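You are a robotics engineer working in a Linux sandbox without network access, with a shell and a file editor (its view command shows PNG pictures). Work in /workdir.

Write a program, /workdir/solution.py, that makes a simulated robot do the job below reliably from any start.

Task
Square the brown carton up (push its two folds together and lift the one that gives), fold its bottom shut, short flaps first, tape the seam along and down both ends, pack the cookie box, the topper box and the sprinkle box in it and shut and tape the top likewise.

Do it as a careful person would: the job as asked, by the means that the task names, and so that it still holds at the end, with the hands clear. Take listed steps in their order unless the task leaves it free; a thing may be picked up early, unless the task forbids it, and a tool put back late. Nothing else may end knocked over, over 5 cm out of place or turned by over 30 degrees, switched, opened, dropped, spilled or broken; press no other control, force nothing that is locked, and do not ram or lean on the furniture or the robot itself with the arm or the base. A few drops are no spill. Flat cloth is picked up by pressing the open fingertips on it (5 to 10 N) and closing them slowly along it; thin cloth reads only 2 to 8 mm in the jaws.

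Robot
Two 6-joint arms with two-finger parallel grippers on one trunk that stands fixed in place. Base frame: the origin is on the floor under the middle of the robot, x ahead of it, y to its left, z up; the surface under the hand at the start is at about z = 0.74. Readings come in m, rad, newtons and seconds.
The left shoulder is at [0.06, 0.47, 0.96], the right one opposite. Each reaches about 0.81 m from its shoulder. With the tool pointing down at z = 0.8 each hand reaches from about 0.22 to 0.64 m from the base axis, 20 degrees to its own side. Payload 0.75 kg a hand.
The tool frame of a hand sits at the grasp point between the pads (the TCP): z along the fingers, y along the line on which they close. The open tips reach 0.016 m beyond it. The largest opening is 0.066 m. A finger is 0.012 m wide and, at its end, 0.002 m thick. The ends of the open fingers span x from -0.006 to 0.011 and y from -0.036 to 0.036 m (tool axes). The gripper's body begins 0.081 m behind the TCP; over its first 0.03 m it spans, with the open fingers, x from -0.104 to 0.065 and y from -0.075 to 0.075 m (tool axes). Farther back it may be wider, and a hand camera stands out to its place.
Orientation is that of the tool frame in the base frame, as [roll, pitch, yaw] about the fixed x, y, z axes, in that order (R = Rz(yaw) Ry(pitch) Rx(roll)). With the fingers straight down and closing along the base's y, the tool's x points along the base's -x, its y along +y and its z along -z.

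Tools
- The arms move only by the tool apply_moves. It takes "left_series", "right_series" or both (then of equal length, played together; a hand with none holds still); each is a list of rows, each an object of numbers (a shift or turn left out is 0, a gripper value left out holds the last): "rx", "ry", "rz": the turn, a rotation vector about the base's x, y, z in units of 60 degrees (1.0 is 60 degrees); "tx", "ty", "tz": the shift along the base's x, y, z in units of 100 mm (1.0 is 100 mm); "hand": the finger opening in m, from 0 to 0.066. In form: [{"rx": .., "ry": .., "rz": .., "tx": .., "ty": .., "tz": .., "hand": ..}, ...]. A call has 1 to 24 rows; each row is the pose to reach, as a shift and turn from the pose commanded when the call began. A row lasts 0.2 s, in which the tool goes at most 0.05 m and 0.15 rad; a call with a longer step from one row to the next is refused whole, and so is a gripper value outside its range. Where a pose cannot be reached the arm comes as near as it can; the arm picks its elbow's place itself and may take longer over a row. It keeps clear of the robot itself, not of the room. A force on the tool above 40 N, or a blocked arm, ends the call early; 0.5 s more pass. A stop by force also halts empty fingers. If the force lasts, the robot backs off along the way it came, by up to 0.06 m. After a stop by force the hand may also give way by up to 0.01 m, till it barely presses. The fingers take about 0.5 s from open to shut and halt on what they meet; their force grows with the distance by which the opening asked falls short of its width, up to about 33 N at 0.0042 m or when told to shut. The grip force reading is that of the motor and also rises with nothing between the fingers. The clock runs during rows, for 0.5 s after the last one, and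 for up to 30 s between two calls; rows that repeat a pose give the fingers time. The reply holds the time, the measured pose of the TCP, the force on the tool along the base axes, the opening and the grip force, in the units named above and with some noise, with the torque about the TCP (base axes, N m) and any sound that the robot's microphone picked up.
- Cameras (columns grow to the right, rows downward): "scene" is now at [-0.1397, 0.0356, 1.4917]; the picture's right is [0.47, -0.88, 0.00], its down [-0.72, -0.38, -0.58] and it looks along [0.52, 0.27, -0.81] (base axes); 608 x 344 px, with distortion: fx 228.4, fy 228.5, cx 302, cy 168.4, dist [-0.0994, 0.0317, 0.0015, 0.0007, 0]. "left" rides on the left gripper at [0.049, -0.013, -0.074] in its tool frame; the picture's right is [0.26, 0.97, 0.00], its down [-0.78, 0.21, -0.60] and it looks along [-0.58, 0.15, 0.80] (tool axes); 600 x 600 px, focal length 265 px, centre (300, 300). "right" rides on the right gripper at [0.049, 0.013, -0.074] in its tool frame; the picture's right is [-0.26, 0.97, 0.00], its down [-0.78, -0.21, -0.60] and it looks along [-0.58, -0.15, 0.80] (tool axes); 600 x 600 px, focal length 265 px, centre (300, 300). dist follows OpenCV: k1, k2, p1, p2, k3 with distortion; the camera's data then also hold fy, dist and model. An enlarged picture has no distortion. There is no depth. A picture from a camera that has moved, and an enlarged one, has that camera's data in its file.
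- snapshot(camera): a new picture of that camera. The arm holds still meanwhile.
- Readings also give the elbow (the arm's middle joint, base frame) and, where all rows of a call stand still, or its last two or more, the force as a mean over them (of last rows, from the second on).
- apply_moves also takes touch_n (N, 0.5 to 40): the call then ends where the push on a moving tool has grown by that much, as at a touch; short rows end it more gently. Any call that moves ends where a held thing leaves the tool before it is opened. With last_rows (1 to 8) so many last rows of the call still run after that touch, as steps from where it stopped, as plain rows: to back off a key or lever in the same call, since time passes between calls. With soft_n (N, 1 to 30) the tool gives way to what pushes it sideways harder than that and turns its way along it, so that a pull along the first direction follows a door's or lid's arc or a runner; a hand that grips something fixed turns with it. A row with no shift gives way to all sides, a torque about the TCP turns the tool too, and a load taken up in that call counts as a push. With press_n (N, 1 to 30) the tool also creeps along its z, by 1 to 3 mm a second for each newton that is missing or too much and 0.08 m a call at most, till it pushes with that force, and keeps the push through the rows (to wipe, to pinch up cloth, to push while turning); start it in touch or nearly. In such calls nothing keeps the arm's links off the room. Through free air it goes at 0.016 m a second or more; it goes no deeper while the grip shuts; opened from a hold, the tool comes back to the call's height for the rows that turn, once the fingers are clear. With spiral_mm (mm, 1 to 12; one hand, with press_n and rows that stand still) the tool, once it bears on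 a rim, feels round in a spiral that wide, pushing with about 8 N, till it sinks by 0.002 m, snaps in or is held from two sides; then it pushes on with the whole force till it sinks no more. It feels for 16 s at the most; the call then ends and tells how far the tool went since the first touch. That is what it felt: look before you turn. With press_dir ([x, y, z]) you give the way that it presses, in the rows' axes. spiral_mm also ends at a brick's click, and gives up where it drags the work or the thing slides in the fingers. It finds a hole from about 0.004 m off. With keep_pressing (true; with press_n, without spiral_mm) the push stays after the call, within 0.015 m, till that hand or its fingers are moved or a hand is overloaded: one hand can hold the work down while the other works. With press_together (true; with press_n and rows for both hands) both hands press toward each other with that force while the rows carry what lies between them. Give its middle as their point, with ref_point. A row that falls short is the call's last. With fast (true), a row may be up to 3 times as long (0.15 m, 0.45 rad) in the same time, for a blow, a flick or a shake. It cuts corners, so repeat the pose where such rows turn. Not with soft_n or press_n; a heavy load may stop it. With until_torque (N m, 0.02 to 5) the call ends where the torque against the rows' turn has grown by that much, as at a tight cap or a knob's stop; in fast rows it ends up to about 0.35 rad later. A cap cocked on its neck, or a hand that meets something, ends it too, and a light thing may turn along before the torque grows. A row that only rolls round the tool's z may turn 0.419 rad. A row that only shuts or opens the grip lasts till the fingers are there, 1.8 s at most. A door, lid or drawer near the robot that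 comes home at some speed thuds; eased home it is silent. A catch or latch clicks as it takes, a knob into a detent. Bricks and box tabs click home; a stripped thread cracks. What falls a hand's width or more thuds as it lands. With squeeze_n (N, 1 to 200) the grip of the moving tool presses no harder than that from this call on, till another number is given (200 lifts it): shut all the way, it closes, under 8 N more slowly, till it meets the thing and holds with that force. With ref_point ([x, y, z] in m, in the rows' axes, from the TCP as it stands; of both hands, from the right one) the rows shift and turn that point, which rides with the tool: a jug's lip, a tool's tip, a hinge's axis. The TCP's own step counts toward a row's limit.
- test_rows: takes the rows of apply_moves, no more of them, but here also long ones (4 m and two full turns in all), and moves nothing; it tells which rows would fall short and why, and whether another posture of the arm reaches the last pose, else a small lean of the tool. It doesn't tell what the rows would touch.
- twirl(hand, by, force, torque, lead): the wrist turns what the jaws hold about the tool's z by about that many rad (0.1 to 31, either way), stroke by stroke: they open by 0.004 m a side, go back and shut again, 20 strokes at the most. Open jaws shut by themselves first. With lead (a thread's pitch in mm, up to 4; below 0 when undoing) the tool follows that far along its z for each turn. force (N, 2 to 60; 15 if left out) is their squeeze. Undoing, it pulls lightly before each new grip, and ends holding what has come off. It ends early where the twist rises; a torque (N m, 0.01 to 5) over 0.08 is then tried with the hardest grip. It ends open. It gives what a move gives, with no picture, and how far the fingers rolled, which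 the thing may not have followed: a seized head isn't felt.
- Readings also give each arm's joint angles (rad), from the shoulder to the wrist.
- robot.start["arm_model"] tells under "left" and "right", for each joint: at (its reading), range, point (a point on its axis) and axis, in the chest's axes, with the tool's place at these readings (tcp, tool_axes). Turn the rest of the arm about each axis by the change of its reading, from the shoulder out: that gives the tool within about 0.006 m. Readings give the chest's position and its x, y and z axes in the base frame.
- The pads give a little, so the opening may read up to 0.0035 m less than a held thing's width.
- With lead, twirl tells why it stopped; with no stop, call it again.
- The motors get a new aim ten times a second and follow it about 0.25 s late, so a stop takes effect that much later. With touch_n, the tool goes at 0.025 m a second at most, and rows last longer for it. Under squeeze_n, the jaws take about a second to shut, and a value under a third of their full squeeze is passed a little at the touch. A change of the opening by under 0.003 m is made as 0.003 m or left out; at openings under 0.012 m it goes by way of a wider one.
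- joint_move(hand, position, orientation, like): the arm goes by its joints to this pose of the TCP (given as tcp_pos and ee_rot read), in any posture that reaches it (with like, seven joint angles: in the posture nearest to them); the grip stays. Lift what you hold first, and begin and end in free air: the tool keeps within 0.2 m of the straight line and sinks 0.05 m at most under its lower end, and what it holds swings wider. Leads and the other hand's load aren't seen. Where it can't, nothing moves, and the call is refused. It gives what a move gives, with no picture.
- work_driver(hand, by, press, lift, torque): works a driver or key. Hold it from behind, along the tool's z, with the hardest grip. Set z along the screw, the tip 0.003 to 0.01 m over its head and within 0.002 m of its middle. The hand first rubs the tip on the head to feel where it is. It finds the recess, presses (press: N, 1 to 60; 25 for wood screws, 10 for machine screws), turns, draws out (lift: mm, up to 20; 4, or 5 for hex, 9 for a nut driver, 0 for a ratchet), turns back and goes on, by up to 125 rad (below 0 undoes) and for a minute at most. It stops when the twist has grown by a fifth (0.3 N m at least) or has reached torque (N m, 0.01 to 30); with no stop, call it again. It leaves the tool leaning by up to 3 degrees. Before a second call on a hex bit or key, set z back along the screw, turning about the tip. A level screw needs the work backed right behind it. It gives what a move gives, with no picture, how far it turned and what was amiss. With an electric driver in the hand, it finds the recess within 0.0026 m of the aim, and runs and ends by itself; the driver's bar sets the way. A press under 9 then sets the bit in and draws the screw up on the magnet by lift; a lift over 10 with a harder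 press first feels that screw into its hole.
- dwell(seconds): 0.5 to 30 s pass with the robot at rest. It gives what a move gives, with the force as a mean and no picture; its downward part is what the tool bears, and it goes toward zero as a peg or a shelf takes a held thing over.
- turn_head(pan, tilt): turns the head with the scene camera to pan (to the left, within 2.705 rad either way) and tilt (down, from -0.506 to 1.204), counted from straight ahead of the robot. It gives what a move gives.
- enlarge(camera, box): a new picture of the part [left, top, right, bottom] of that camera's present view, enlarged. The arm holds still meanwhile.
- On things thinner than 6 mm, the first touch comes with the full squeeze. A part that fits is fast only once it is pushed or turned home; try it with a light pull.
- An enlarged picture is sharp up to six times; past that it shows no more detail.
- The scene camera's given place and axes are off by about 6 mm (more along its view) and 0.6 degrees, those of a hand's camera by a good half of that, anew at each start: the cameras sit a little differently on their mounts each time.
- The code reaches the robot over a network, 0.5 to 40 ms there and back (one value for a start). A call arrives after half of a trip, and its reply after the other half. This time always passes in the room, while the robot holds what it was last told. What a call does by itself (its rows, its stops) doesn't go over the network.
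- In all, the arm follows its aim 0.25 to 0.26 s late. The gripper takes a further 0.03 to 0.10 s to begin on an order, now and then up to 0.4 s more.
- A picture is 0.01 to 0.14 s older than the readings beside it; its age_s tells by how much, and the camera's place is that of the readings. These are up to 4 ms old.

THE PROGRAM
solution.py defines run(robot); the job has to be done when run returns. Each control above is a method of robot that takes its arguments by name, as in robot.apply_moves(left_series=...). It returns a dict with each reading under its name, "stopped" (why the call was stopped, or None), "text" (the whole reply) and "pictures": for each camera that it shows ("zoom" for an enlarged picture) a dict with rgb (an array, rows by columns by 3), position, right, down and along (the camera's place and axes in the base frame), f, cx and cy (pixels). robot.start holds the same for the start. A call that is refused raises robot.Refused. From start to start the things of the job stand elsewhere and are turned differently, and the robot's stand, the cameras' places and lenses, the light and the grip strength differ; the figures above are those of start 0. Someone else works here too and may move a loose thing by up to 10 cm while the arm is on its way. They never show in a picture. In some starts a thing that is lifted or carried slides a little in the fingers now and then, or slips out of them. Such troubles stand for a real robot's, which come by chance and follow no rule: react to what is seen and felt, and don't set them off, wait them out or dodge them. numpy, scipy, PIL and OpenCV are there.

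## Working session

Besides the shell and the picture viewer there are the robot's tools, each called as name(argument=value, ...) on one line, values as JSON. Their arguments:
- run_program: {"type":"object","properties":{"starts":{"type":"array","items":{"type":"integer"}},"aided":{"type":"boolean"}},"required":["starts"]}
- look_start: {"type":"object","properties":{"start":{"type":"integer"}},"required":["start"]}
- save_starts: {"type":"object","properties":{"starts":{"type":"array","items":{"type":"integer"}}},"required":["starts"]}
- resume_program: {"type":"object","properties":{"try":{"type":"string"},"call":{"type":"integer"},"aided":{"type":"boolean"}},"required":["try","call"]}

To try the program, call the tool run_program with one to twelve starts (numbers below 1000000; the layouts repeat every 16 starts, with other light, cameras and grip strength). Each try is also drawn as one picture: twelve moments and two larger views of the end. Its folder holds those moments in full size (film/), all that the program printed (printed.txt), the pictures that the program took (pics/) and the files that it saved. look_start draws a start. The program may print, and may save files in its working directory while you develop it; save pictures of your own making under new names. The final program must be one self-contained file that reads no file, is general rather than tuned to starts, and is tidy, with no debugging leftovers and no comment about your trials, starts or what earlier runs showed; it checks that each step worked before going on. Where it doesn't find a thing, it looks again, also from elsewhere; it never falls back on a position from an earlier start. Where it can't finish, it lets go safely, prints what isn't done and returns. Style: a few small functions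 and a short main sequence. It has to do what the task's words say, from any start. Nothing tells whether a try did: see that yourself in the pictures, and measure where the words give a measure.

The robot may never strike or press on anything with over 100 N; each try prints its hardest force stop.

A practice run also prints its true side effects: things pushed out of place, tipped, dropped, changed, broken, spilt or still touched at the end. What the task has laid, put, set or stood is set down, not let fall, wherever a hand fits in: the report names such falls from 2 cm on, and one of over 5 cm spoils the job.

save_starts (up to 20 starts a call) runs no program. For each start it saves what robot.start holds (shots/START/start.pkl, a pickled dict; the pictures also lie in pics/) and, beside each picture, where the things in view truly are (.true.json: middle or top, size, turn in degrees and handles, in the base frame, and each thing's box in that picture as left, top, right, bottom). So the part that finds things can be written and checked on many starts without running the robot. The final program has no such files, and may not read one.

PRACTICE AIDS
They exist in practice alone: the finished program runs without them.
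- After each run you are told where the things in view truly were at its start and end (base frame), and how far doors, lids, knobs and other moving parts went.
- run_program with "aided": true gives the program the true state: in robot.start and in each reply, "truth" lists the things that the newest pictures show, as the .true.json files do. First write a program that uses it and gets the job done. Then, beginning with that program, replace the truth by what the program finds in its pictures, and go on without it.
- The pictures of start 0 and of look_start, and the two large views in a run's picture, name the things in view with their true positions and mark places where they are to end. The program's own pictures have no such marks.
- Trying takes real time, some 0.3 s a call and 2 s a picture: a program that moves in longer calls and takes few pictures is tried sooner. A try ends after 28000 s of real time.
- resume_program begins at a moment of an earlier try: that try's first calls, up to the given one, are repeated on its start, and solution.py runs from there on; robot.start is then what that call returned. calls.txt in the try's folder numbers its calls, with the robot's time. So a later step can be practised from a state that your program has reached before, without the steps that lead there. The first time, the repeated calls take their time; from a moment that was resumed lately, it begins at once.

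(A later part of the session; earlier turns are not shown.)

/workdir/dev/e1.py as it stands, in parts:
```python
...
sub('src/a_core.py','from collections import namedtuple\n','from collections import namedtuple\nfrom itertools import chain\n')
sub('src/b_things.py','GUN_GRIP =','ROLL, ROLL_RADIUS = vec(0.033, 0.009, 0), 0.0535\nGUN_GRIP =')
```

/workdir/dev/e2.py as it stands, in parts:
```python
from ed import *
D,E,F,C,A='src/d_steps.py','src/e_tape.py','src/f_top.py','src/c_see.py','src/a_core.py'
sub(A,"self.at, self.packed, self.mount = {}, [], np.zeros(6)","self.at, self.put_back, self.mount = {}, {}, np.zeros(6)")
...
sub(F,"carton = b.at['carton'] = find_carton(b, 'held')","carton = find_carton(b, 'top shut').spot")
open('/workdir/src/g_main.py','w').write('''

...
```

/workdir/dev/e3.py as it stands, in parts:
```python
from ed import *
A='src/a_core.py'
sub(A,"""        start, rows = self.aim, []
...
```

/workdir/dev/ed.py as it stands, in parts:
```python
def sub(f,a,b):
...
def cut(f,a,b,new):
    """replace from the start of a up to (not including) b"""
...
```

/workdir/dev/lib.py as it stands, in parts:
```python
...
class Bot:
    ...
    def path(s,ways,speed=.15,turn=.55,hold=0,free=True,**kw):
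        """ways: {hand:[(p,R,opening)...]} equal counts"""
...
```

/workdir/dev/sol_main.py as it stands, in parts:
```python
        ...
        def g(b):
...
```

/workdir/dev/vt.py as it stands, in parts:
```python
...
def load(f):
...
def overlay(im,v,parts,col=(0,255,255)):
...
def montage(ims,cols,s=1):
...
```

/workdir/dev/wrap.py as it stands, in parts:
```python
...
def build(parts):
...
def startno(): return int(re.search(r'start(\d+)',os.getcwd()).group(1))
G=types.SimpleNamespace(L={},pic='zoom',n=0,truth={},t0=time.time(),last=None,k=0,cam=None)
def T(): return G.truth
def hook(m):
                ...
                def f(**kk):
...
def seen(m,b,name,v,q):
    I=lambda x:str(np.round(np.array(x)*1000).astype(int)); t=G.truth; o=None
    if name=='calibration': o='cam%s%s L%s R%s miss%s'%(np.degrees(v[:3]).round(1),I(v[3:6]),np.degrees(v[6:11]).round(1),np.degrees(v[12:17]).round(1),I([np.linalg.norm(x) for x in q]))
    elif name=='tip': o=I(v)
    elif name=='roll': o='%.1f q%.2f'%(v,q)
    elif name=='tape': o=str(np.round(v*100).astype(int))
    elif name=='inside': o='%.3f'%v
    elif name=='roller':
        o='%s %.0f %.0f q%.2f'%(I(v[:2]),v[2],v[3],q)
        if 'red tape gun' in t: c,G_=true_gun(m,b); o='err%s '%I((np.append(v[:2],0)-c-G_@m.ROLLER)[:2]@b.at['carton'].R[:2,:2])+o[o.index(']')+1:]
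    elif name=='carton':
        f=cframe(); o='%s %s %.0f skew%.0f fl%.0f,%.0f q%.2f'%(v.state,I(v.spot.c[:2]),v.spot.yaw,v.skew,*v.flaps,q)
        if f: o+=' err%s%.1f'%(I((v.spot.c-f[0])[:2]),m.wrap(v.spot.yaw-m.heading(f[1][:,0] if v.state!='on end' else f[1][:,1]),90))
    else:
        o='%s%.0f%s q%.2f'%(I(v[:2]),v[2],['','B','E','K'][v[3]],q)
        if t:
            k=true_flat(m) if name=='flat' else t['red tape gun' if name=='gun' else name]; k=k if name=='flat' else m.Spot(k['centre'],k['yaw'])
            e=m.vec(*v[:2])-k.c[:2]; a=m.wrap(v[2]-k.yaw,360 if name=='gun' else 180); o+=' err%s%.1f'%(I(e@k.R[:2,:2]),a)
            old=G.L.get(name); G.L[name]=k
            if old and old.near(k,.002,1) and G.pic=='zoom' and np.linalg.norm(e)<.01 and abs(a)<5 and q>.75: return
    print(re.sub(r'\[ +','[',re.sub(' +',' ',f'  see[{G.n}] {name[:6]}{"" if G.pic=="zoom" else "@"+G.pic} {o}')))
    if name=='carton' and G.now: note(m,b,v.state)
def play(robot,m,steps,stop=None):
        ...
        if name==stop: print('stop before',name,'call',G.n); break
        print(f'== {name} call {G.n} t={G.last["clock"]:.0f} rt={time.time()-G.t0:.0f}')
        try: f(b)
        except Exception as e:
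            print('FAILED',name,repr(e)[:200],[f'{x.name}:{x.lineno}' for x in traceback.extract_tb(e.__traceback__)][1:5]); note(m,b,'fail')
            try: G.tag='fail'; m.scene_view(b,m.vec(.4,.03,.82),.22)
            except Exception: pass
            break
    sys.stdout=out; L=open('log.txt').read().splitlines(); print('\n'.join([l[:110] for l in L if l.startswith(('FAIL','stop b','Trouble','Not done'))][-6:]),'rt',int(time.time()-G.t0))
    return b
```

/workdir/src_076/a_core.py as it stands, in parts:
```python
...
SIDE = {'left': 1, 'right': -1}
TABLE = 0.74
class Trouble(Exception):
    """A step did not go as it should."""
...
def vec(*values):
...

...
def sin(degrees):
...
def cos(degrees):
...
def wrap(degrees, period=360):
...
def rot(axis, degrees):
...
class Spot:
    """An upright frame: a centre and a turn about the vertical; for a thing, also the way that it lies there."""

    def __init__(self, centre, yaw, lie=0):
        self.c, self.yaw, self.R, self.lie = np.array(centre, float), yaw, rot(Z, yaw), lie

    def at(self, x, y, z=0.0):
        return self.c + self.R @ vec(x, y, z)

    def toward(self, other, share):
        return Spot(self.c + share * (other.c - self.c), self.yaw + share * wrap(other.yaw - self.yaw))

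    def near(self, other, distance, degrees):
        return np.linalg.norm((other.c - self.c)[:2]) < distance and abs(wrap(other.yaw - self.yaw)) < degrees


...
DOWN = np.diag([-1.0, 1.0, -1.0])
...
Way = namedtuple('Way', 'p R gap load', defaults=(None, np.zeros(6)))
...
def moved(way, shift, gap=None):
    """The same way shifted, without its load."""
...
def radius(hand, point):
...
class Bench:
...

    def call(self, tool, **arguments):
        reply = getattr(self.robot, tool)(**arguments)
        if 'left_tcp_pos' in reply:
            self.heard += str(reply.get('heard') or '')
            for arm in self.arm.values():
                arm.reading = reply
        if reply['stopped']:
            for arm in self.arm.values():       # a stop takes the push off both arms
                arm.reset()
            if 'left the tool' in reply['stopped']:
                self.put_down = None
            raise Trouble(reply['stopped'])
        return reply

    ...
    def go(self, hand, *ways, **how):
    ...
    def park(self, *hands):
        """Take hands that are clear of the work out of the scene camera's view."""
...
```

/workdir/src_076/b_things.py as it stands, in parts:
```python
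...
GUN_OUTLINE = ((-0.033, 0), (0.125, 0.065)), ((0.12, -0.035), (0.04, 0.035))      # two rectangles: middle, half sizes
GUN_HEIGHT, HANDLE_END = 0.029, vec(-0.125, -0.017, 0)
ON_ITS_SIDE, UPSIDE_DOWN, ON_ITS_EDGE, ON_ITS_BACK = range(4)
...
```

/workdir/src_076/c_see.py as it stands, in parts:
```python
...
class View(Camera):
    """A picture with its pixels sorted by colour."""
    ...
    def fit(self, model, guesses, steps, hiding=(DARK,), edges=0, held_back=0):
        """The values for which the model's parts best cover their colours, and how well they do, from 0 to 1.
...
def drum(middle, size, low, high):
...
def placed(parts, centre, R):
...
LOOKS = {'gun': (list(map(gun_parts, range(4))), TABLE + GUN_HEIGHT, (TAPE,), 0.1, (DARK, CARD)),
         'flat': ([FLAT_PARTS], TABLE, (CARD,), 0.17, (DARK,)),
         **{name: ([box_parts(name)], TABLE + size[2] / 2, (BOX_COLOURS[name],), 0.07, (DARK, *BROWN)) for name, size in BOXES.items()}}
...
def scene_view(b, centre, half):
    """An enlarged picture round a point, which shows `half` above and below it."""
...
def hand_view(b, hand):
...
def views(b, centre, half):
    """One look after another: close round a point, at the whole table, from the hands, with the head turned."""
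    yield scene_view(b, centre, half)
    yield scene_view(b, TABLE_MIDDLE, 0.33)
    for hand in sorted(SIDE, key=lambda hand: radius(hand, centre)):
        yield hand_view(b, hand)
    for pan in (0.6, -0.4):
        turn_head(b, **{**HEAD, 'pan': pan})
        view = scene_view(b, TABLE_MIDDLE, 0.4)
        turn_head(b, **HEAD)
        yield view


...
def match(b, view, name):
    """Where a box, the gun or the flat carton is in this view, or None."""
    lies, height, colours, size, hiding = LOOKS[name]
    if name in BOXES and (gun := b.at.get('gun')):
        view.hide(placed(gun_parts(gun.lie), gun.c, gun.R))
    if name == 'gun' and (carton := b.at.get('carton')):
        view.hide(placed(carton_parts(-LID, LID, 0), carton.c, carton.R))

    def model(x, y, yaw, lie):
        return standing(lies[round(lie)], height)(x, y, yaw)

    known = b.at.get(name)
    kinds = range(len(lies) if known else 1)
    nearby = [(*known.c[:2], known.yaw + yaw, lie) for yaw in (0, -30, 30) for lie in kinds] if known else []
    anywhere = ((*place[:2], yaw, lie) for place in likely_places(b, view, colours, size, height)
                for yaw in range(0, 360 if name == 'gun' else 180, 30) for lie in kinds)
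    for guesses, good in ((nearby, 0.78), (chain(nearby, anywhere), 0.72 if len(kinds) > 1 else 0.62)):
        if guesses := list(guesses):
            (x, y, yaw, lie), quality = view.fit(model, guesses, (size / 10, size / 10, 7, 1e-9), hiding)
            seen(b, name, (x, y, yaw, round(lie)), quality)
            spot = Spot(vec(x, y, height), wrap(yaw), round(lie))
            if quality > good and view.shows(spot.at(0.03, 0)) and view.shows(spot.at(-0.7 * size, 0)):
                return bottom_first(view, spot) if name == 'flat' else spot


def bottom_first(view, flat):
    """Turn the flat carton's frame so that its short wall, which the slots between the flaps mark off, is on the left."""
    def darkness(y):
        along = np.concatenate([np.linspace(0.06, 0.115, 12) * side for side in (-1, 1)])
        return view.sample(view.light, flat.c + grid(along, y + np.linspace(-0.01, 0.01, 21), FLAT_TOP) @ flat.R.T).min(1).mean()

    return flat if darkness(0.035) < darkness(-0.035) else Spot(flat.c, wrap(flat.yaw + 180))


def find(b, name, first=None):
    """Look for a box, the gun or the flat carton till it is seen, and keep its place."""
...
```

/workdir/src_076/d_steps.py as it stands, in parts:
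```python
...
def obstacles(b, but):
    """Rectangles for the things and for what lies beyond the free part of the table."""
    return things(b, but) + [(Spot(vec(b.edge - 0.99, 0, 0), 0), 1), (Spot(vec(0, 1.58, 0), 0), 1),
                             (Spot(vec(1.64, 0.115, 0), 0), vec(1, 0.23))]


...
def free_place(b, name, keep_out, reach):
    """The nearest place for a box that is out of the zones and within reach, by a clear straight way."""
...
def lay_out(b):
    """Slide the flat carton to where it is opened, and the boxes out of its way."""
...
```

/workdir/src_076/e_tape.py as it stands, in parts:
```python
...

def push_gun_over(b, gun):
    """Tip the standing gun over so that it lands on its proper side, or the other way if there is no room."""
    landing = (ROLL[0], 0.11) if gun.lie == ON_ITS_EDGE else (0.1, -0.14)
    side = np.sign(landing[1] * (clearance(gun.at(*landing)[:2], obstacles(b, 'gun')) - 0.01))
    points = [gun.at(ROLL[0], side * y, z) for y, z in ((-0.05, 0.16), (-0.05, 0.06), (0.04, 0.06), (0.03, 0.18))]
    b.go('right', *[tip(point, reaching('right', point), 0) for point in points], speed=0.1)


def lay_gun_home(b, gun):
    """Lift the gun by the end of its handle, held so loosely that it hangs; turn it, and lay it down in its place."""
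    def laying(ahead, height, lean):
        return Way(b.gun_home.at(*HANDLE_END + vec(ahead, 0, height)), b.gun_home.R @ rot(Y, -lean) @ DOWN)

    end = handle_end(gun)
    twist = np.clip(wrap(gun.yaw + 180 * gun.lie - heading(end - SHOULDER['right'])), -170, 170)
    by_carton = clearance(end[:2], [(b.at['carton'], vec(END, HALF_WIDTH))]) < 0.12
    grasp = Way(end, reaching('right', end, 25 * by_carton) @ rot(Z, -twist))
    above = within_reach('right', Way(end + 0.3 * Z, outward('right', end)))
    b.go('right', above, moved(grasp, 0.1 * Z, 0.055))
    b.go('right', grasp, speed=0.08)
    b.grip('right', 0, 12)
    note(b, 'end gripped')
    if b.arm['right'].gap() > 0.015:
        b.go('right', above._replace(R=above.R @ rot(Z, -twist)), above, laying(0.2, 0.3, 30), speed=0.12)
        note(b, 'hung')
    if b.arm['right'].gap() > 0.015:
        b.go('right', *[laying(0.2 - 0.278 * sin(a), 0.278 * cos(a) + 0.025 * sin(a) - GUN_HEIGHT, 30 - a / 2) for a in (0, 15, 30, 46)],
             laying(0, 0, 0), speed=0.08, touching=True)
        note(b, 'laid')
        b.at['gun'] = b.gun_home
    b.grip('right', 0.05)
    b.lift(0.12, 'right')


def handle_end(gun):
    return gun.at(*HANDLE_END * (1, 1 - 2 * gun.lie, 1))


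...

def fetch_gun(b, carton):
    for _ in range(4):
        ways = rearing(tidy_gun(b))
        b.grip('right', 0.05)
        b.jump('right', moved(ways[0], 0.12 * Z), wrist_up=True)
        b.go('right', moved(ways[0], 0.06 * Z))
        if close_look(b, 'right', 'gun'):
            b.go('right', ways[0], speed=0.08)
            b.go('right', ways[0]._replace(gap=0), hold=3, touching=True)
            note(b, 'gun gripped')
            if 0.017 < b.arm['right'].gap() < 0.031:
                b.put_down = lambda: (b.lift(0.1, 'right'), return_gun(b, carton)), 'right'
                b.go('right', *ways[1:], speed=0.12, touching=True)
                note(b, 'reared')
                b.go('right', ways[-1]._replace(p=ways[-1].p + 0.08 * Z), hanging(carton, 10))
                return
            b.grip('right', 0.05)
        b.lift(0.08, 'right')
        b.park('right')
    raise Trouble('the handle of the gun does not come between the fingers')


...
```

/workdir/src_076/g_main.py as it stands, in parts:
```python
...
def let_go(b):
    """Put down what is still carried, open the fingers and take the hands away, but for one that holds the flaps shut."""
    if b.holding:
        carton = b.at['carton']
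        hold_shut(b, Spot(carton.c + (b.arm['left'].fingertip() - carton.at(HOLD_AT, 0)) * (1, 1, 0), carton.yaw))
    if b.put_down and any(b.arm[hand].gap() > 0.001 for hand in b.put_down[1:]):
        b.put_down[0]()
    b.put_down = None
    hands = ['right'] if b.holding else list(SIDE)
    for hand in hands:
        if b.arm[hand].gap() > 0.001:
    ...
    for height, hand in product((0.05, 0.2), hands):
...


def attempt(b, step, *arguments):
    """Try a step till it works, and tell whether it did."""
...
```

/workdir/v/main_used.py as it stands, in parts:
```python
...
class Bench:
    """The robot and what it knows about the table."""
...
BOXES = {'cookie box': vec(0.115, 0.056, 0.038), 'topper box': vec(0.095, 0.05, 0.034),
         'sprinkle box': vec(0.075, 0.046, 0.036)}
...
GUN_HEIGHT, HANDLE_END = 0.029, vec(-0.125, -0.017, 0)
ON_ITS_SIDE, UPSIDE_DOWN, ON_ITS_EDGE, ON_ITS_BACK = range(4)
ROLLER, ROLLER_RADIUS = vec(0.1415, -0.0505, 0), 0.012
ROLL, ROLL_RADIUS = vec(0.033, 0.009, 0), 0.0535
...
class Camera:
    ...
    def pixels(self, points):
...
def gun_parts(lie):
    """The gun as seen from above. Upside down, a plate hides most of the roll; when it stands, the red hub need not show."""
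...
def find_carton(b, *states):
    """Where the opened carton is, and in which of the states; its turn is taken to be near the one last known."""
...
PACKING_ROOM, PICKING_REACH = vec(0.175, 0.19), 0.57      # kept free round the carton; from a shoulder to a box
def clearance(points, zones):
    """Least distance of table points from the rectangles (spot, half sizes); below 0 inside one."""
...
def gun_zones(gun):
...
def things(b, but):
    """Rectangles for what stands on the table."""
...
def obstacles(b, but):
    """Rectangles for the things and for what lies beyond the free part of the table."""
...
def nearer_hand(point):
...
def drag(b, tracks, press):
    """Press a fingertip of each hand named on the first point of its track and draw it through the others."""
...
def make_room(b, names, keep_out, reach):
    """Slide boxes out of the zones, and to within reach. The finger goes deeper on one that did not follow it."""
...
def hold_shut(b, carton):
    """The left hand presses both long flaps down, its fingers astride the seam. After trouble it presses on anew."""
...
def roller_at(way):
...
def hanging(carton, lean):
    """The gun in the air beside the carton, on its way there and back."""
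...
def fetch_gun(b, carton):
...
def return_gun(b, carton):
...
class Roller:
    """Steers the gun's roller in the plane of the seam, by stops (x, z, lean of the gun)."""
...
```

View /workdir/v/a.png

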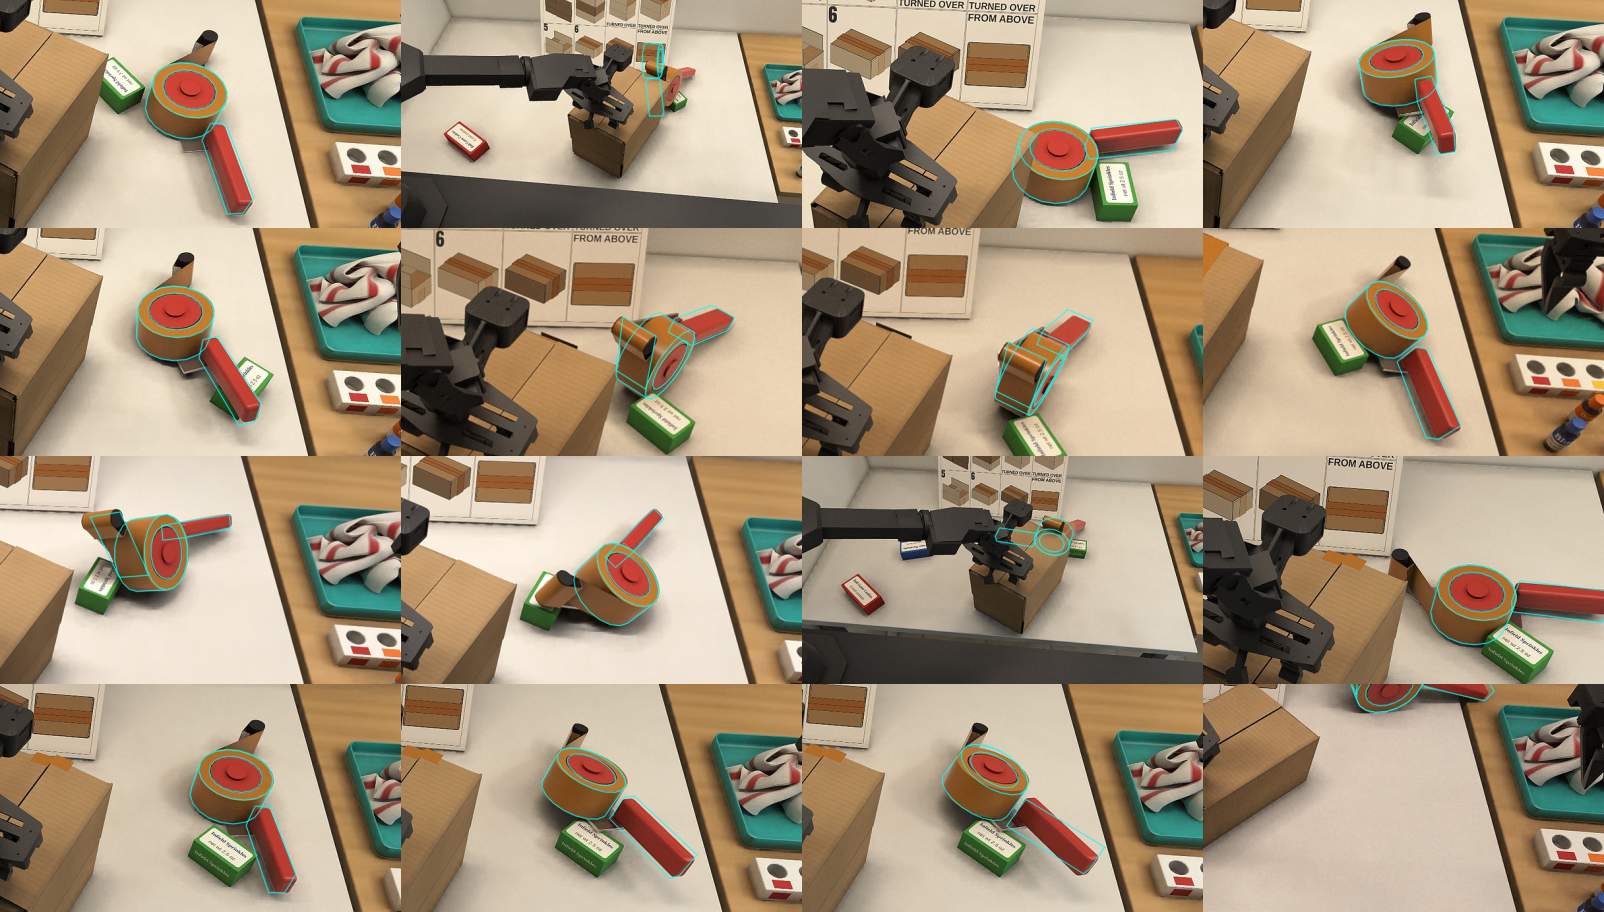

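```bash
cd /workdir; cat > /tmp/e.py <<'E'
from ed import *
sub('src/a_core.py','''    """An upright frame: a centre and a turn about the vertical; for a thing, also the way that it lies there."""

    def __init__(self, centre, yaw, lie=0):
        self.c, self.yaw, self.R, self.lie = np.array(centre, float), yaw, rot(Z, yaw), lie
''','''    """A centre and a turn about the vertical; for a thing, also the side that it lies on and its tilt from there."""

    def __init__(self, centre, yaw, lie=0, tilt=(0, 0)):
        self.c, self.yaw, self.lie, self.tilt = np.array(centre, float), yaw, lie, np.hypot(*tilt)
        self.R = rot(Z, yaw) @ rot(Y, tilt[0]) @ rot(X, tilt[1])
''')
sub('src/c_see.py','''    for hand in sorted(SIDE, key=lambda hand: radius(hand, centre)):
        yield hand_view(b, hand)
''','''    for hand in sorted(b.free_hands(), key=lambda hand: radius(hand, centre)):
        b.go(hand, Way(vec(0.42, 0.3 * SIDE[hand], 1.07), rot(Z, -40 * SIDE[hand]) @ DOWN))
        view = hand_view(b, hand)
        b.park(hand)
        yield view
''')
sub('src/a_core.py','''    def call(self, tool, **arguments):''','''    def free_hands(self):
        return ['right'] if self.holding else list(SIDE)

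    def call(self, tool, **arguments):''')
sub('src/g_main.py',"    hands = ['right'] if b.holding else list(SIDE)\n","    hands = b.free_hands()\n")
sub('src/c_see.py','''            spot = Spot(vec(x, y, height), wrap(yaw), round(lie))
''','''            spot = Spot(vec(x, y, height), wrap(yaw), round(lie))
            if len(kinds) > 1 and 0.4 < quality < 0.9:
                spot, quality = propped(view, spot, quality)
''')
sub('src/c_see.py','''def bottom_first(view, flat):''','''def propped(view, gun, quality):
    """The gun's place and how well it fits: tilted, as if it rested on something, where that fits clearly better."""
    lies, height, *_, hiding = LOOKS['gun']

    def resting(x, y, yaw, lie, *tilt):
        spot = Spot(vec(x, y, height), wrap(yaw), round(lie), tilt)
        corners = np.vstack([corners for corners, _ in lies[spot.lie]])
        spot.c[2] += corners[:, 2].min() - (corners @ spot.R[2]).min()
        return spot

    def model(*values):
        spot = resting(*values)
        return placed(lies[spot.lie], spot.c, spot.R)

    guesses = [(*gun.c[:2], gun.yaw + yaw, lie, 0, 0) for lie in range(len(lies)) for yaw in (0, -30, 30)]
    values, better = view.fit(model, guesses, (0.01, 0.01, 7, 1e-9, 6, 8), hiding, held_back=(0, 0, 0, 0, 20, 20))
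    seen(0, 'tilt', values, better - quality)
    return (resting(*values), better) if better > quality + 0.04 and resting(*values).tilt > 8 else (gun, quality)


def bottom_first(view, flat):''')
cut('src/e_tape.py','def push_gun_over(b, gun):','def lay_gun_home','''def on_gun(gun, points):
    """Where points of the gun are when it lies on its side or upside down."""
    return gun.c + (points * vec(1, 1 - 2 * gun.lie, 1)) @ gun.R.T


def drawback(b, gun):
    """How badly the gun would lie there: far from its place, or against something."""
    rim = np.array([*np.linspace(HANDLE_END, ROLL, 5), ROLLER, *drum(ROLL, ROLL_RADIUS, 0, 0)])
    room = clearance(on_gun(gun, rim)[:, :2], obstacles(b, 'gun') + [(Spot(b.gun_home.c - 1.16 * Y, 0), 1)]).min()
    return np.linalg.norm(gun.c - b.gun_home.c) + 10 * max(0, 0.01 - room)


def push_gun_over(b, gun):
    """Draw the top of the standing gun to the side where it lands best."""
    proper = 1 if gun.lie == ON_ITS_EDGE else -1
    side = min((proper, -proper), key=lambda y: drawback(b, Spot(gun.at(0, 0.075 * y), gun.yaw, y != proper)) + 0.05 * (y != proper))
    top, way = gun.at(ROLL[0], 0.006 * side, 0.077), rot(Z, gun.yaw) @ Y * side
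    drag(b, {'right': np.linspace(top, top + 0.08 * way, 4)}, 4)


def draw_gun(b, gun):
    """Draw the lying gun by its hub towards its place, round what is in the way or off what it rests on."""
    def cost(shift):
        return sum(drawback(b, Spot(gun.c + share * shift, gun.yaw, gun.lie)) for share in (0.3, 0.6, 0.8, 1))

    shift = min((length * vec(cos(a), sin(a), 0) for length in (0.07, 0.14) for a in range(0, 360, 15)), key=cost)
    hub = gun.at(ROLL[0], 0, 0.025)
    drag(b, {'right': np.linspace(hub, vec(*(hub + shift)[:2], TABLE + 0.054), 4)}, 5)


''')
sub('src/e_tape.py',"    end = handle_end(gun)\n    twist","    end = on_gun(gun, HANDLE_END)\n    twist")
cut('src/e_tape.py','def handle_end(gun):','def fetch_gun','''def clear_gun_home(b):
    """Slide boxes out of the gun's place, but for one that the gun covers. Tells whether the place is clear then."""
    names = [name for name in BOXES if name in b.at and nearer_hand(b.at[name].c) == 'right']
    for name in names:
        b.at[name] = match(b, scene_view(b, b.at[name].c, 0.2), name) or b.at[name]
    free = [name for name in names if clearance(b.at[name].c[:2], gun_zones(b.at['gun'])) > 0.01]
    make_room(b, free, gun_zones(b.gun_home) + [(b.at['carton'], PACKING_ROOM - 0.03)], PICKING_REACH + 0.09)
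    return all(clearance(b.at[name].c[:2], gun_zones(b.gun_home)) > 0.02 for name in names)


def tidy_gun(b):
    """See that the gun lies on its side in its place; bring it there if it has fallen or was moved."""
    lift_failed = b.tries in (2, 4)
    for _ in range(8):
        gun = find(b, 'gun')
        if gun.lie == ON_ITS_SIDE and not gun.tilt and gun.near(b.gun_home, 0.045, 20):
            return gun
        blocked = not clear_gun_home(b)
        hub, end = gun.at(ROLL[0], 0), on_gun(gun, HANDLE_END)
        awkward = clearance(end[:2], things(b, 'gun')) < 0.03 or radius('right', end) > np.clip(radius('right', hub), 0.58, 0.7)
        if gun.lie >= ON_ITS_EDGE:
            push_gun_over(b, gun)
        elif blocked or awkward or lift_failed and not gun.near(b.gun_home, 0.04, 360):
            draw_gun(b, gun)
            lift_failed = False
        else:
            lay_gun_home(b, gun)
            lift_failed = True
        b.park('right')
    raise Trouble('the gun does not come to lie in its place')


''')
sub('dev/wrap.py',"    elif name=='tip': o=I(v)\n","    elif name=='tip': o=I(v)\n    elif name=='tilt':\n        if q<.03: return\n        o='%s %+.2f'%(np.round(v*(1e3,1e3,1,1,1,1)).astype(int),q)\n")
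E
cd dev; PYTHONPATH=. python /tmp/e.py; cd ..; python dev/chk.py
cat > /tmp/q5.py <<'E'
import sys,re,types; sys.path.insert(0,'/workdir/dev')
from vt import *
from multiprocessing import Pool
def job(f):
    d=load(f); v=m.View(d['pic'],d['mount']['scene']); out=[]
    b=types.SimpleNamespace(at={k:m.Spot(*x) for k,x in d['at'].items()},right_end=-.45)
    m.seen=lambda b,n,val,q:out.append((val,round(q,2)))
    s=m.match(b,v,'gun')
    return f"{f[5:18]} {f.split('/')[-1][:4]} q{out[0][1]} "+(f"tilt {np.round(out[1][0][3:]).astype(int)} {out[1][1]:+.2f}" if len(out)>1 else '')+(' TILTED' if s and s.tilt else '' if s else ' NONE')
fs=[]
for r in sorted(glob.glob('runs/07[1-6]_*')):
    if not os.path.exists(r+'/log.txt'): continue
    L=open(r+'/log.txt').read().split('DROPPED')[0]
    ns=[int(x) for x in re.findall(r'\[(\d+) \d+s\] gun gripped',L)]
    for n in ns:
        fs+=[g for g in glob.glob(f'{r}/see/*z.pkl') if n-7<int(g.split('/')[-1][:3])<n-3][-1:]
    for n in re.findall(r'== gun2? call (\d+)',L): fs+=glob.glob(f'{r}/see/{int(n)+1:03d}*z.pkl')
print(len(fs))
R=Pool(2).map(job,fs)
print(sum('tilt' in o for o in R),'refitted')
for o in R:
    if 'TILT' in o or 'NONE' in o or re.search(r'\+0\.0[2-9]|\+0\.[1-9]',o): print(o)
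E
time python /tmp/q5.py
```

```text
undefined []
unused ['JOINT_RANGE', 'run'] []
1904 lines
134
0 refitted
real	1m16.271s
user	2m25.751s
sys	0m1.082s
```

```bash
cd /workdir; sed -i 's/^print(sum(.tilt. in o.*/print(sorted(float(re.search(r" q([-0-9.]+)",o).group(1)) for o in R)[:20], sum("tilt" in o for o in R))/' /tmp/q5.py; sed -i 's/R=Pool(2).map(job,fs)/R=Pool(2).map(job,fs[::3]+glob.glob("runs\/076_start68\/see\/179*")+glob.glob("runs\/076_start68\/see\/254*")+glob.glob("runs\/076_start65\/see\/2[346]8*z.pkl"))/' /tmp/q5.py; python /tmp/q5.py
```

```text
134
[0.85, 0.85, 0.86, 0.88, 0.91, 0.91, 0.91, 0.91, 0.92, 0.92, 0.92, 0.93, 0.93, 0.93, 0.93, 0.93, 0.93, 0.93, 0.93, 0.93] 4
076_start68/s 254_ q0.85 tilt [ 0  0 23] +0.07 TILTED
076_start65/s 268_ q0.88 tilt [ 0  8 -9] +0.05 TILTED
076_start65/s 248_ q0.85 tilt [ 0  9 -9] +0.07 TILTED
```

```bash
cd /workdir; cat > dev/sol_drop.py <<'E'
import sys; sys.path.insert(0,'/workdir/dev')
import wrap,warnings,time,numpy as np
warnings.filterwarnings('ignore')
NAMES='survey open stand tuck shut'.split()
def run(robot):
    m=wrap.build('abcdefg'); wrap.hook(m); S=dict(plan=None,n=0); no=wrap.startno(); rng=np.random.default_rng(no)
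    play=m.Bench.play; hanging=m.hanging; LEAN=(10,40)[no%2]
    m.hanging=lambda c,lean=30: hanging(c,max(lean,LEAN))
    def play2(b,steps,**o):
        line=steps.get('right',[])
        if S['plan'] and b.put_down and b.put_down[1:]==('right',) and len(line)>=6:
            S['n']+=1
            if S['n']==S['plan'][0]:
                k=max(1,int(len(line)*S['plan'][1])); S['plan']=None; s={h:l[:k] for h,l in steps.items()}; play(b,s,**o)
                w=b.arm['right'].want; print('DROPPED at',np.round(m.roller_at(w),3),'lean',LEAN); play(b,{'right':[w._replace(gap=.066)]*8})
                b.put_down=None; b.arm['right'].want=m.moved(b.arm['right'].want,0*m.Z); raise m.Trouble('(test) dropped')
        return play(b,steps,**o)
    m.Bench.play=play2
    for n in('push_gun_over','draw_gun','lay_gun_home'):
        def w(b,g,f=getattr(m,n),n=n): print('ACT',n); f(b,g)
        setattr(m,n,w)
    def trial(b):
        c=m.find_carton(b,'bottom shut').spot; m.hold_shut(b,c)
        if b.tries and not S['plan']: return m.tidy_gun(b)
        m.fetch_gun(b,c); m.Roller(b); m.return_gun(b,c)
    def rounds(b):
        for k in range(5):
            if time.time()-wrap.G.t0>1500: break
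            S.update(plan=((2,rng.uniform(.6,1)),(3,rng.uniform(.1,.55)),(2,rng.uniform(.3,.8)))[(k+no//2)%3],n=0); t=time.time(); print('== round',k,'call',wrap.G.n,S['plan'])
            ok=m.attempt(b,trial); T=wrap.G.truth
            print('RESULT',ok,'tries',b.tries,'rt',int(time.time()-t),T['red tape gun']['centre'],T['red tape gun']['yaw'],T['sprinkle box']['centre'])
            if not ok: break
        b.holding=False; b.tries=0; m.let_go(b)
    def att(f,*a):
        def g(b):
            if not m.attempt(b,f,*a): raise m.Trouble('gave up')
        return g
    class Quiet(list): pass
    wrap.play(robot,m,[(n,att(*s[1:])) for n,s in zip(NAMES,m.JOB)]+[('drop',rounds),('end',None)],'end')
E
sed -i "s/\[-6:\]),'rt'/[-2:]),'rt'/" dev/wrap.py; cp dev/sol_drop.py solution.py; cat dev/dry1.py | head -40
```

```text
from dry import *
def top(b):
    return m.taping_place(b)
def seal(b): W.gap['g']=.022; b.bare=list(m.TAPING); m.seal(b,'x'); W.gap.clear()
cases('splay',m.packing_place,m.splay_long_flaps)
def st(b): b.splay=45; m.shut_top(b)
cases('shut_top',m.packing_place,st,.022,7)
cases('shut_bottom',m.work_place,m.shut_bottom,.012)
cases('tape',m.work_place,seal,.012)
cases('tape2',top,seal,.007,3)
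report()
```

```bash
cd /workdir; cat > /tmp/q6.py <<'E'
import sys,re,types; sys.path.insert(0,'/workdir/dev')
from vt import *
from multiprocessing import Pool
class Done(Exception): pass
def job(f):
    d=load(f); v=m.View(d['pic'],d['mount']['scene']); out=[]; im=d['pic']['rgb'].copy()
    at={k:m.Spot(*x) for k,x in d['at'].items()}
    home=m.Spot(*load(sorted(glob.glob(os.path.dirname(f)+'/*open_z.pkl'))[0])['at']['gun'])
    b=types.SimpleNamespace(at=at,right_end=-.45,gun_home=home,tries=0,edge=.25,splay=0)
    m.seen=m.note=lambda *a:0
    m.scene_view=lambda *a:m.View(d['pic'],d['mount']['scene'])
    def find(b,n,first=None):
        s=m.match(b,m.scene_view(),n)
        if not s: out.append('NONE'); raise Done
        b.at[n]=s; return s
    m.find=find
    def drag(b,tr,p):
        t=tr['right']; out.append(sys._getframe(1).f_code.co_name+str(np.round(t[[0,-1]]*1000).astype(int).tolist())); px=v.pixels(t[[0,-1]]).astype(int); cv2.arrowedLine(im,tuple(map(int,px[0])),tuple(map(int,px[1])),(0,0,255),3); raise Done
    m.drag=drag
    def lay(b,g): out.append('lay '+str(np.round(m.on_gun(g,m.HANDLE_END),3))); cv2.circle(im,tuple(map(int,v.pixels(m.on_gun(g,m.HANDLE_END))[0])),8,(0,0,255),3); raise Done
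    m.lay_gun_home=lay
    try: m.tidy_gun(b); out.append('home')
    except Done: pass
    g=b.at['gun']; overlay(im,v,m.placed(m.gun_parts(0),home.c,home.R),(0,200,0))
    return f'{f[5:16]} {f.split("/")[-1][:4]} lie{g.lie} tilt{g.tilt:.0f} box{np.round(b.at.get("sprinkle box",g).c[:2],2)} {out}',im
fs=[g for a in sys.argv[1:] for k in a.split(':')[1].split(',') for g in glob.glob('runs/%s/see/%s*z.pkl'%(a.split(':')[0],k))]
R=Pool(2).map(job,fs)
for o,_ in R: print(o)
montage([r[1] for r in R],4,.6)
E
python /tmp/q6.py 076_start65:198,230,268 076_start68:141,145,161,254 076_start70:127,131,148 076_start71:129,148,162,176 076_start64:3592,3632 | sed 's/  */ /g'
```

```text
076_start65 198_ lie0 tilt0 box[ 0.51 -0.24] ['draw_gun[[551, -156, 794], [551, -86, 794]]']
076_start65 230_ lie0 tilt26 box[ 0.47 -0.3 ] ['draw_gun[[553, -263, 815], [571, -195, 794]]']
076_start65 268_ lie0 tilt12 box[ 0.41 -0.32] ['draw_gun[[510, -238, 805], [442, -220, 794]]']
076_start68 141_ lie3 tilt0 box[ 0.51 -0.2 ] ['push_gun_over[[591, -193, 846], [538, -253, 846]]']
076_start68 145_ lie3 tilt0 box[ 0.54 -0.17] ['push_gun_over[[546, -250, 846], [504, -318, 846]]']
076_start68 161_ lie0 tilt0 box[ 0.54 -0.17] ['lay [ 0.679 -0.259 0.769]']
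076_start68 254_ lie0 tilt23 box[ 0.44 -0.25] ['make_room[[435, -253, 775], [575, -73, 775]]']
076_start70 127_ lie3 tilt0 box[ 0.58 -0.21] ['push_gun_over[[593, -301, 846], [541, -362, 846]]']
076_start70 131_ lie3 tilt36 box[ 0.6 -0.18] ['push_gun_over[[648, -227, 847], [599, -290, 847]]']
076_start70 148_ lie0 tilt23 box[ 0.6 -0.18] ['draw_gun[[616, -276, 814], [495, -346, 794]]']
076_start71 129_ lie0 tilt0 box[ 0.56 -0.2 ] ['make_room[[559, -204, 775], [529, -144, 775]]']
076_start71 148_ lie3 tilt65 box[ 0.51 -0.28] ['push_gun_over[[611, -198, 804], [687, -173, 804]]']
076_start71 162_ lie0 tilt0 box[ 0.5 -0.29] ['draw_gun[[631, -319, 794], [570, -354, 794]]']
076_start71 176_ lie0 tilt17 box[ 0.5 -0.28] ['draw_gun[[608, -293, 805], [658, -243, 794]]']
```

View /workdir/v/a.png

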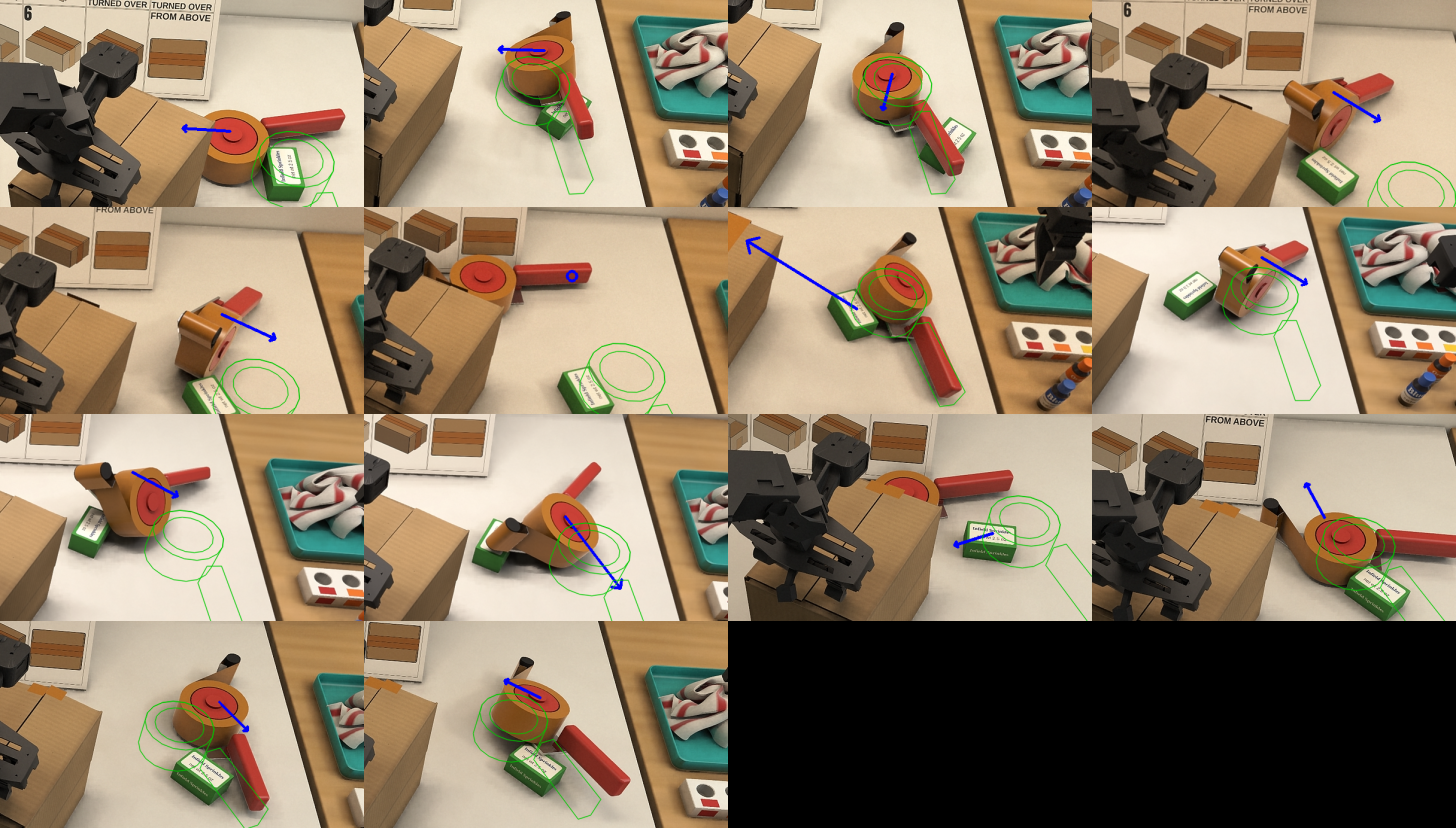

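```bash
cd /workdir; cat > /tmp/e.py <<'E'
from ed import *
sub('src/c_see.py',"((nearby, 0.78), (chain(nearby, anywhere), 0.72 if len(kinds) > 1 else 0.62))","zip((nearby, chain(nearby, anywhere)), (0.89, 0.72) if len(kinds) > 1 else (0.78, 0.62))")
sub('src/c_see.py',"if len(kinds) > 1 and 0.4 < quality < 0.9:","if guesses != nearby and len(kinds) > 1 and 0.4 < quality < 0.9:")
sub('src/c_see.py',"resting(*values).tilt > 8 else","8 < resting(*values).tilt < 45 else")
sub('src/b_things.py',"GUN_HEIGHT, HANDLE_END","GUN_HEIGHT, HANDLE_END")
cut('src/e_tape.py','def drawback(b, gun):','def push_gun_over','''def gun_rim(gun):
    return on_gun(gun, np.array([*np.linspace(HANDLE_END, ROLL, 7), ROLLER, *drum(ROLL, ROLL_RADIUS, 0, 0)]))[:, :2]


def drawback(b, gun):
    """How badly the gun would lie there: far from its place, or against something."""
    room = clearance(gun_rim(gun), obstacles(b, 'gun') + [(Spot(b.gun_home.c - 1.16 * Y, 0), 1)]).min()
    return np.linalg.norm(gun.c - b.gun_home.c) + 10 * max(0, 0.01 - room)


''')
sub('src/e_tape.py',"if clearance(b.at[name].c[:2], gun_zones(b.at['gun'])) > 0.01]","if np.linalg.norm(gun_rim(b.at['gun']) - b.at[name].c[:2], axis=1).min() > 0.03]")
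E
cd dev; PYTHONPATH=. python /tmp/e.py; cd ..; python dev/chk.py; python /tmp/q6.py 076_start65:198,230,268 076_start68:141,145,161,254 076_start70:127,131,148 076_start71:129,148,162,176 076_start64:359,363 | sed 's/  */ /g'
```

```text
undefined []
unused ['JOINT_RANGE', 'run'] []
1907 lines
076_start65 198_ lie0 tilt0 box[ 0.51 -0.24] ['make_room[[508, -235, 775], [318, -425, 775]]']
076_start65 230_ lie0 tilt26 box[ 0.47 -0.3 ] ['draw_gun[[552, -263, 815], [552, -193, 794]]']
076_start65 268_ lie0 tilt12 box[ 0.41 -0.32] ['make_room[[410, -320, 775], [490, -560, 775]]']
076_start68 141_ lie3 tilt0 box[ 0.51 -0.2 ] ['push_gun_over[[591, -193, 846], [538, -253, 846]]']
076_start68 145_ lie3 tilt0 box[ 0.54 -0.17] ['push_gun_over[[546, -250, 846], [504, -318, 846]]']
076_start68 161_ lie0 tilt0 box[ 0.54 -0.17] ['lay [ 0.679 -0.259 0.769]']
076_start68 254_ lie0 tilt22 box[ 0.44 -0.25] ['draw_gun[[474, -332, 807], [492, -399, 794]]']
076_start70 127_ lie3 tilt0 box[ 0.58 -0.21] ['push_gun_over[[593, -301, 846], [541, -362, 846]]']
076_start70 131_ lie3 tilt37 box[ 0.6 -0.18] ['push_gun_over[[648, -226, 847], [599, -289, 847]]']
076_start70 148_ lie0 tilt24 box[ 0.6 -0.18] ['draw_gun[[614, -276, 815], [493, -346, 794]]']
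076_start71 129_ lie0 tilt0 box[ 0.56 -0.2 ] ['make_room[[559, -204, 775], [529, -144, 775]]']
076_start71 148_ lie0 tilt0 box[ 0.51 -0.28] ['make_room[[510, -278, 775], [320, -218, 775]]']
076_start71 162_ lie0 tilt0 box[ 0.5 -0.29] ['make_room[[504, -287, 775], [344, -207, 775]]']
076_start71 176_ lie0 tilt17 box[ 0.5 -0.28] ['make_room[[502, -285, 775], [332, -195, 775]]']
076_start64 359_ lie3 tilt0 box[ 0.72 -0.35] ['push_gun_over[[721, -313, 846], [800, -300, 846]]']
076_start64 363_ lie3 tilt0 box[ 0.78 -0.34] ['push_gun_over[[780, -307, 846], [701, -293, 846]]']
```

```bash
cd /workdir; cat > /tmp/e.py <<'E'
from ed import *
sub('src/d_steps.py',"""(Spot(vec(0, 1.58, 0), 0), 1),
                             (Spot(vec(1.64, 0.115, 0), 0), vec(1, 0.23))]""","""(Spot(vec(0, 1.58, 0), 0), 1),
                             (Spot(vec(1.64, 0.115, 0), 0), vec(1, 0.23)), (Spot(b.gun_home.c - 1.2 * Y, 0), 1)]""")
cut('src/e_tape.py','def drawback(b, gun):','def push_gun_over','''def drawback(b, gun):
    """How badly the gun would lie there: far from its place, against something or out of reach."""
    bump = max(0, 0.01 - clearance(gun_rim(gun), obstacles(b, 'gun')).min())
    return np.linalg.norm(gun.c - b.gun_home.c) + 10 * bump + 5 * max(0, radius('right', gun.c) - 0.68)


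''')
E
cd dev; PYTHONPATH=. python /tmp/e.py; cd ..; python dev/chk.py; python /tmp/q6.py 076_start65:198,268 076_start64:359,363 | sed 's/  */ /g'
cat > /tmp/q7.py <<'E'
import sys,re,types; sys.path.insert(0,'/workdir/dev')
from vt import *
class Done(Exception): pass
for r in sorted(glob.glob('runs/07[36]_*')):
    d=load(sorted(glob.glob(r+'/see/*open_z.pkl'))[0]); res=[]
    for k in (0,1):
        at={n:m.Spot(*x) for n,x in d['at'].items()}
        b=types.SimpleNamespace(at=at,gun_home=at['gun'],edge=.25,splay=0)
        def mr(b,names,ko,reach): res.append(m.free_place(b,'sprinkle box',ko,reach).c[:2].round(2)); raise Done
        m.make_room=mr; ob=m.obstacles
        if k: m.obstacles=lambda b,n: ob(b,n)[:-1]
        try: m.lay_out(b)
        except Done: pass
        m.obstacles=ob
    if abs(res[0]-res[1]).max()>0: print(r,res)
E
python /tmp/q7.py
```

```text
undefined []
unused ['JOINT_RANGE', 'run'] []
1907 lines
076_start65 198_ lie0 tilt0 box[ 0.51 -0.24] ['make_room[[508, -235, 775], [328, -415, 775]]']
076_start65 268_ lie0 tilt12 box[ 0.41 -0.32] ['make_room[[409, -321, 775], [499, -401, 775]]']
076_start64 359_ lie3 tilt0 box[ 0.72 -0.35] ['push_gun_over[[709, -315, 846], [630, -329, 846]]']
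076_start64 363_ lie3 tilt0 box[ 0.78 -0.34] ['push_gun_over[[780, -307, 846], [701, -293, 846]]']
```

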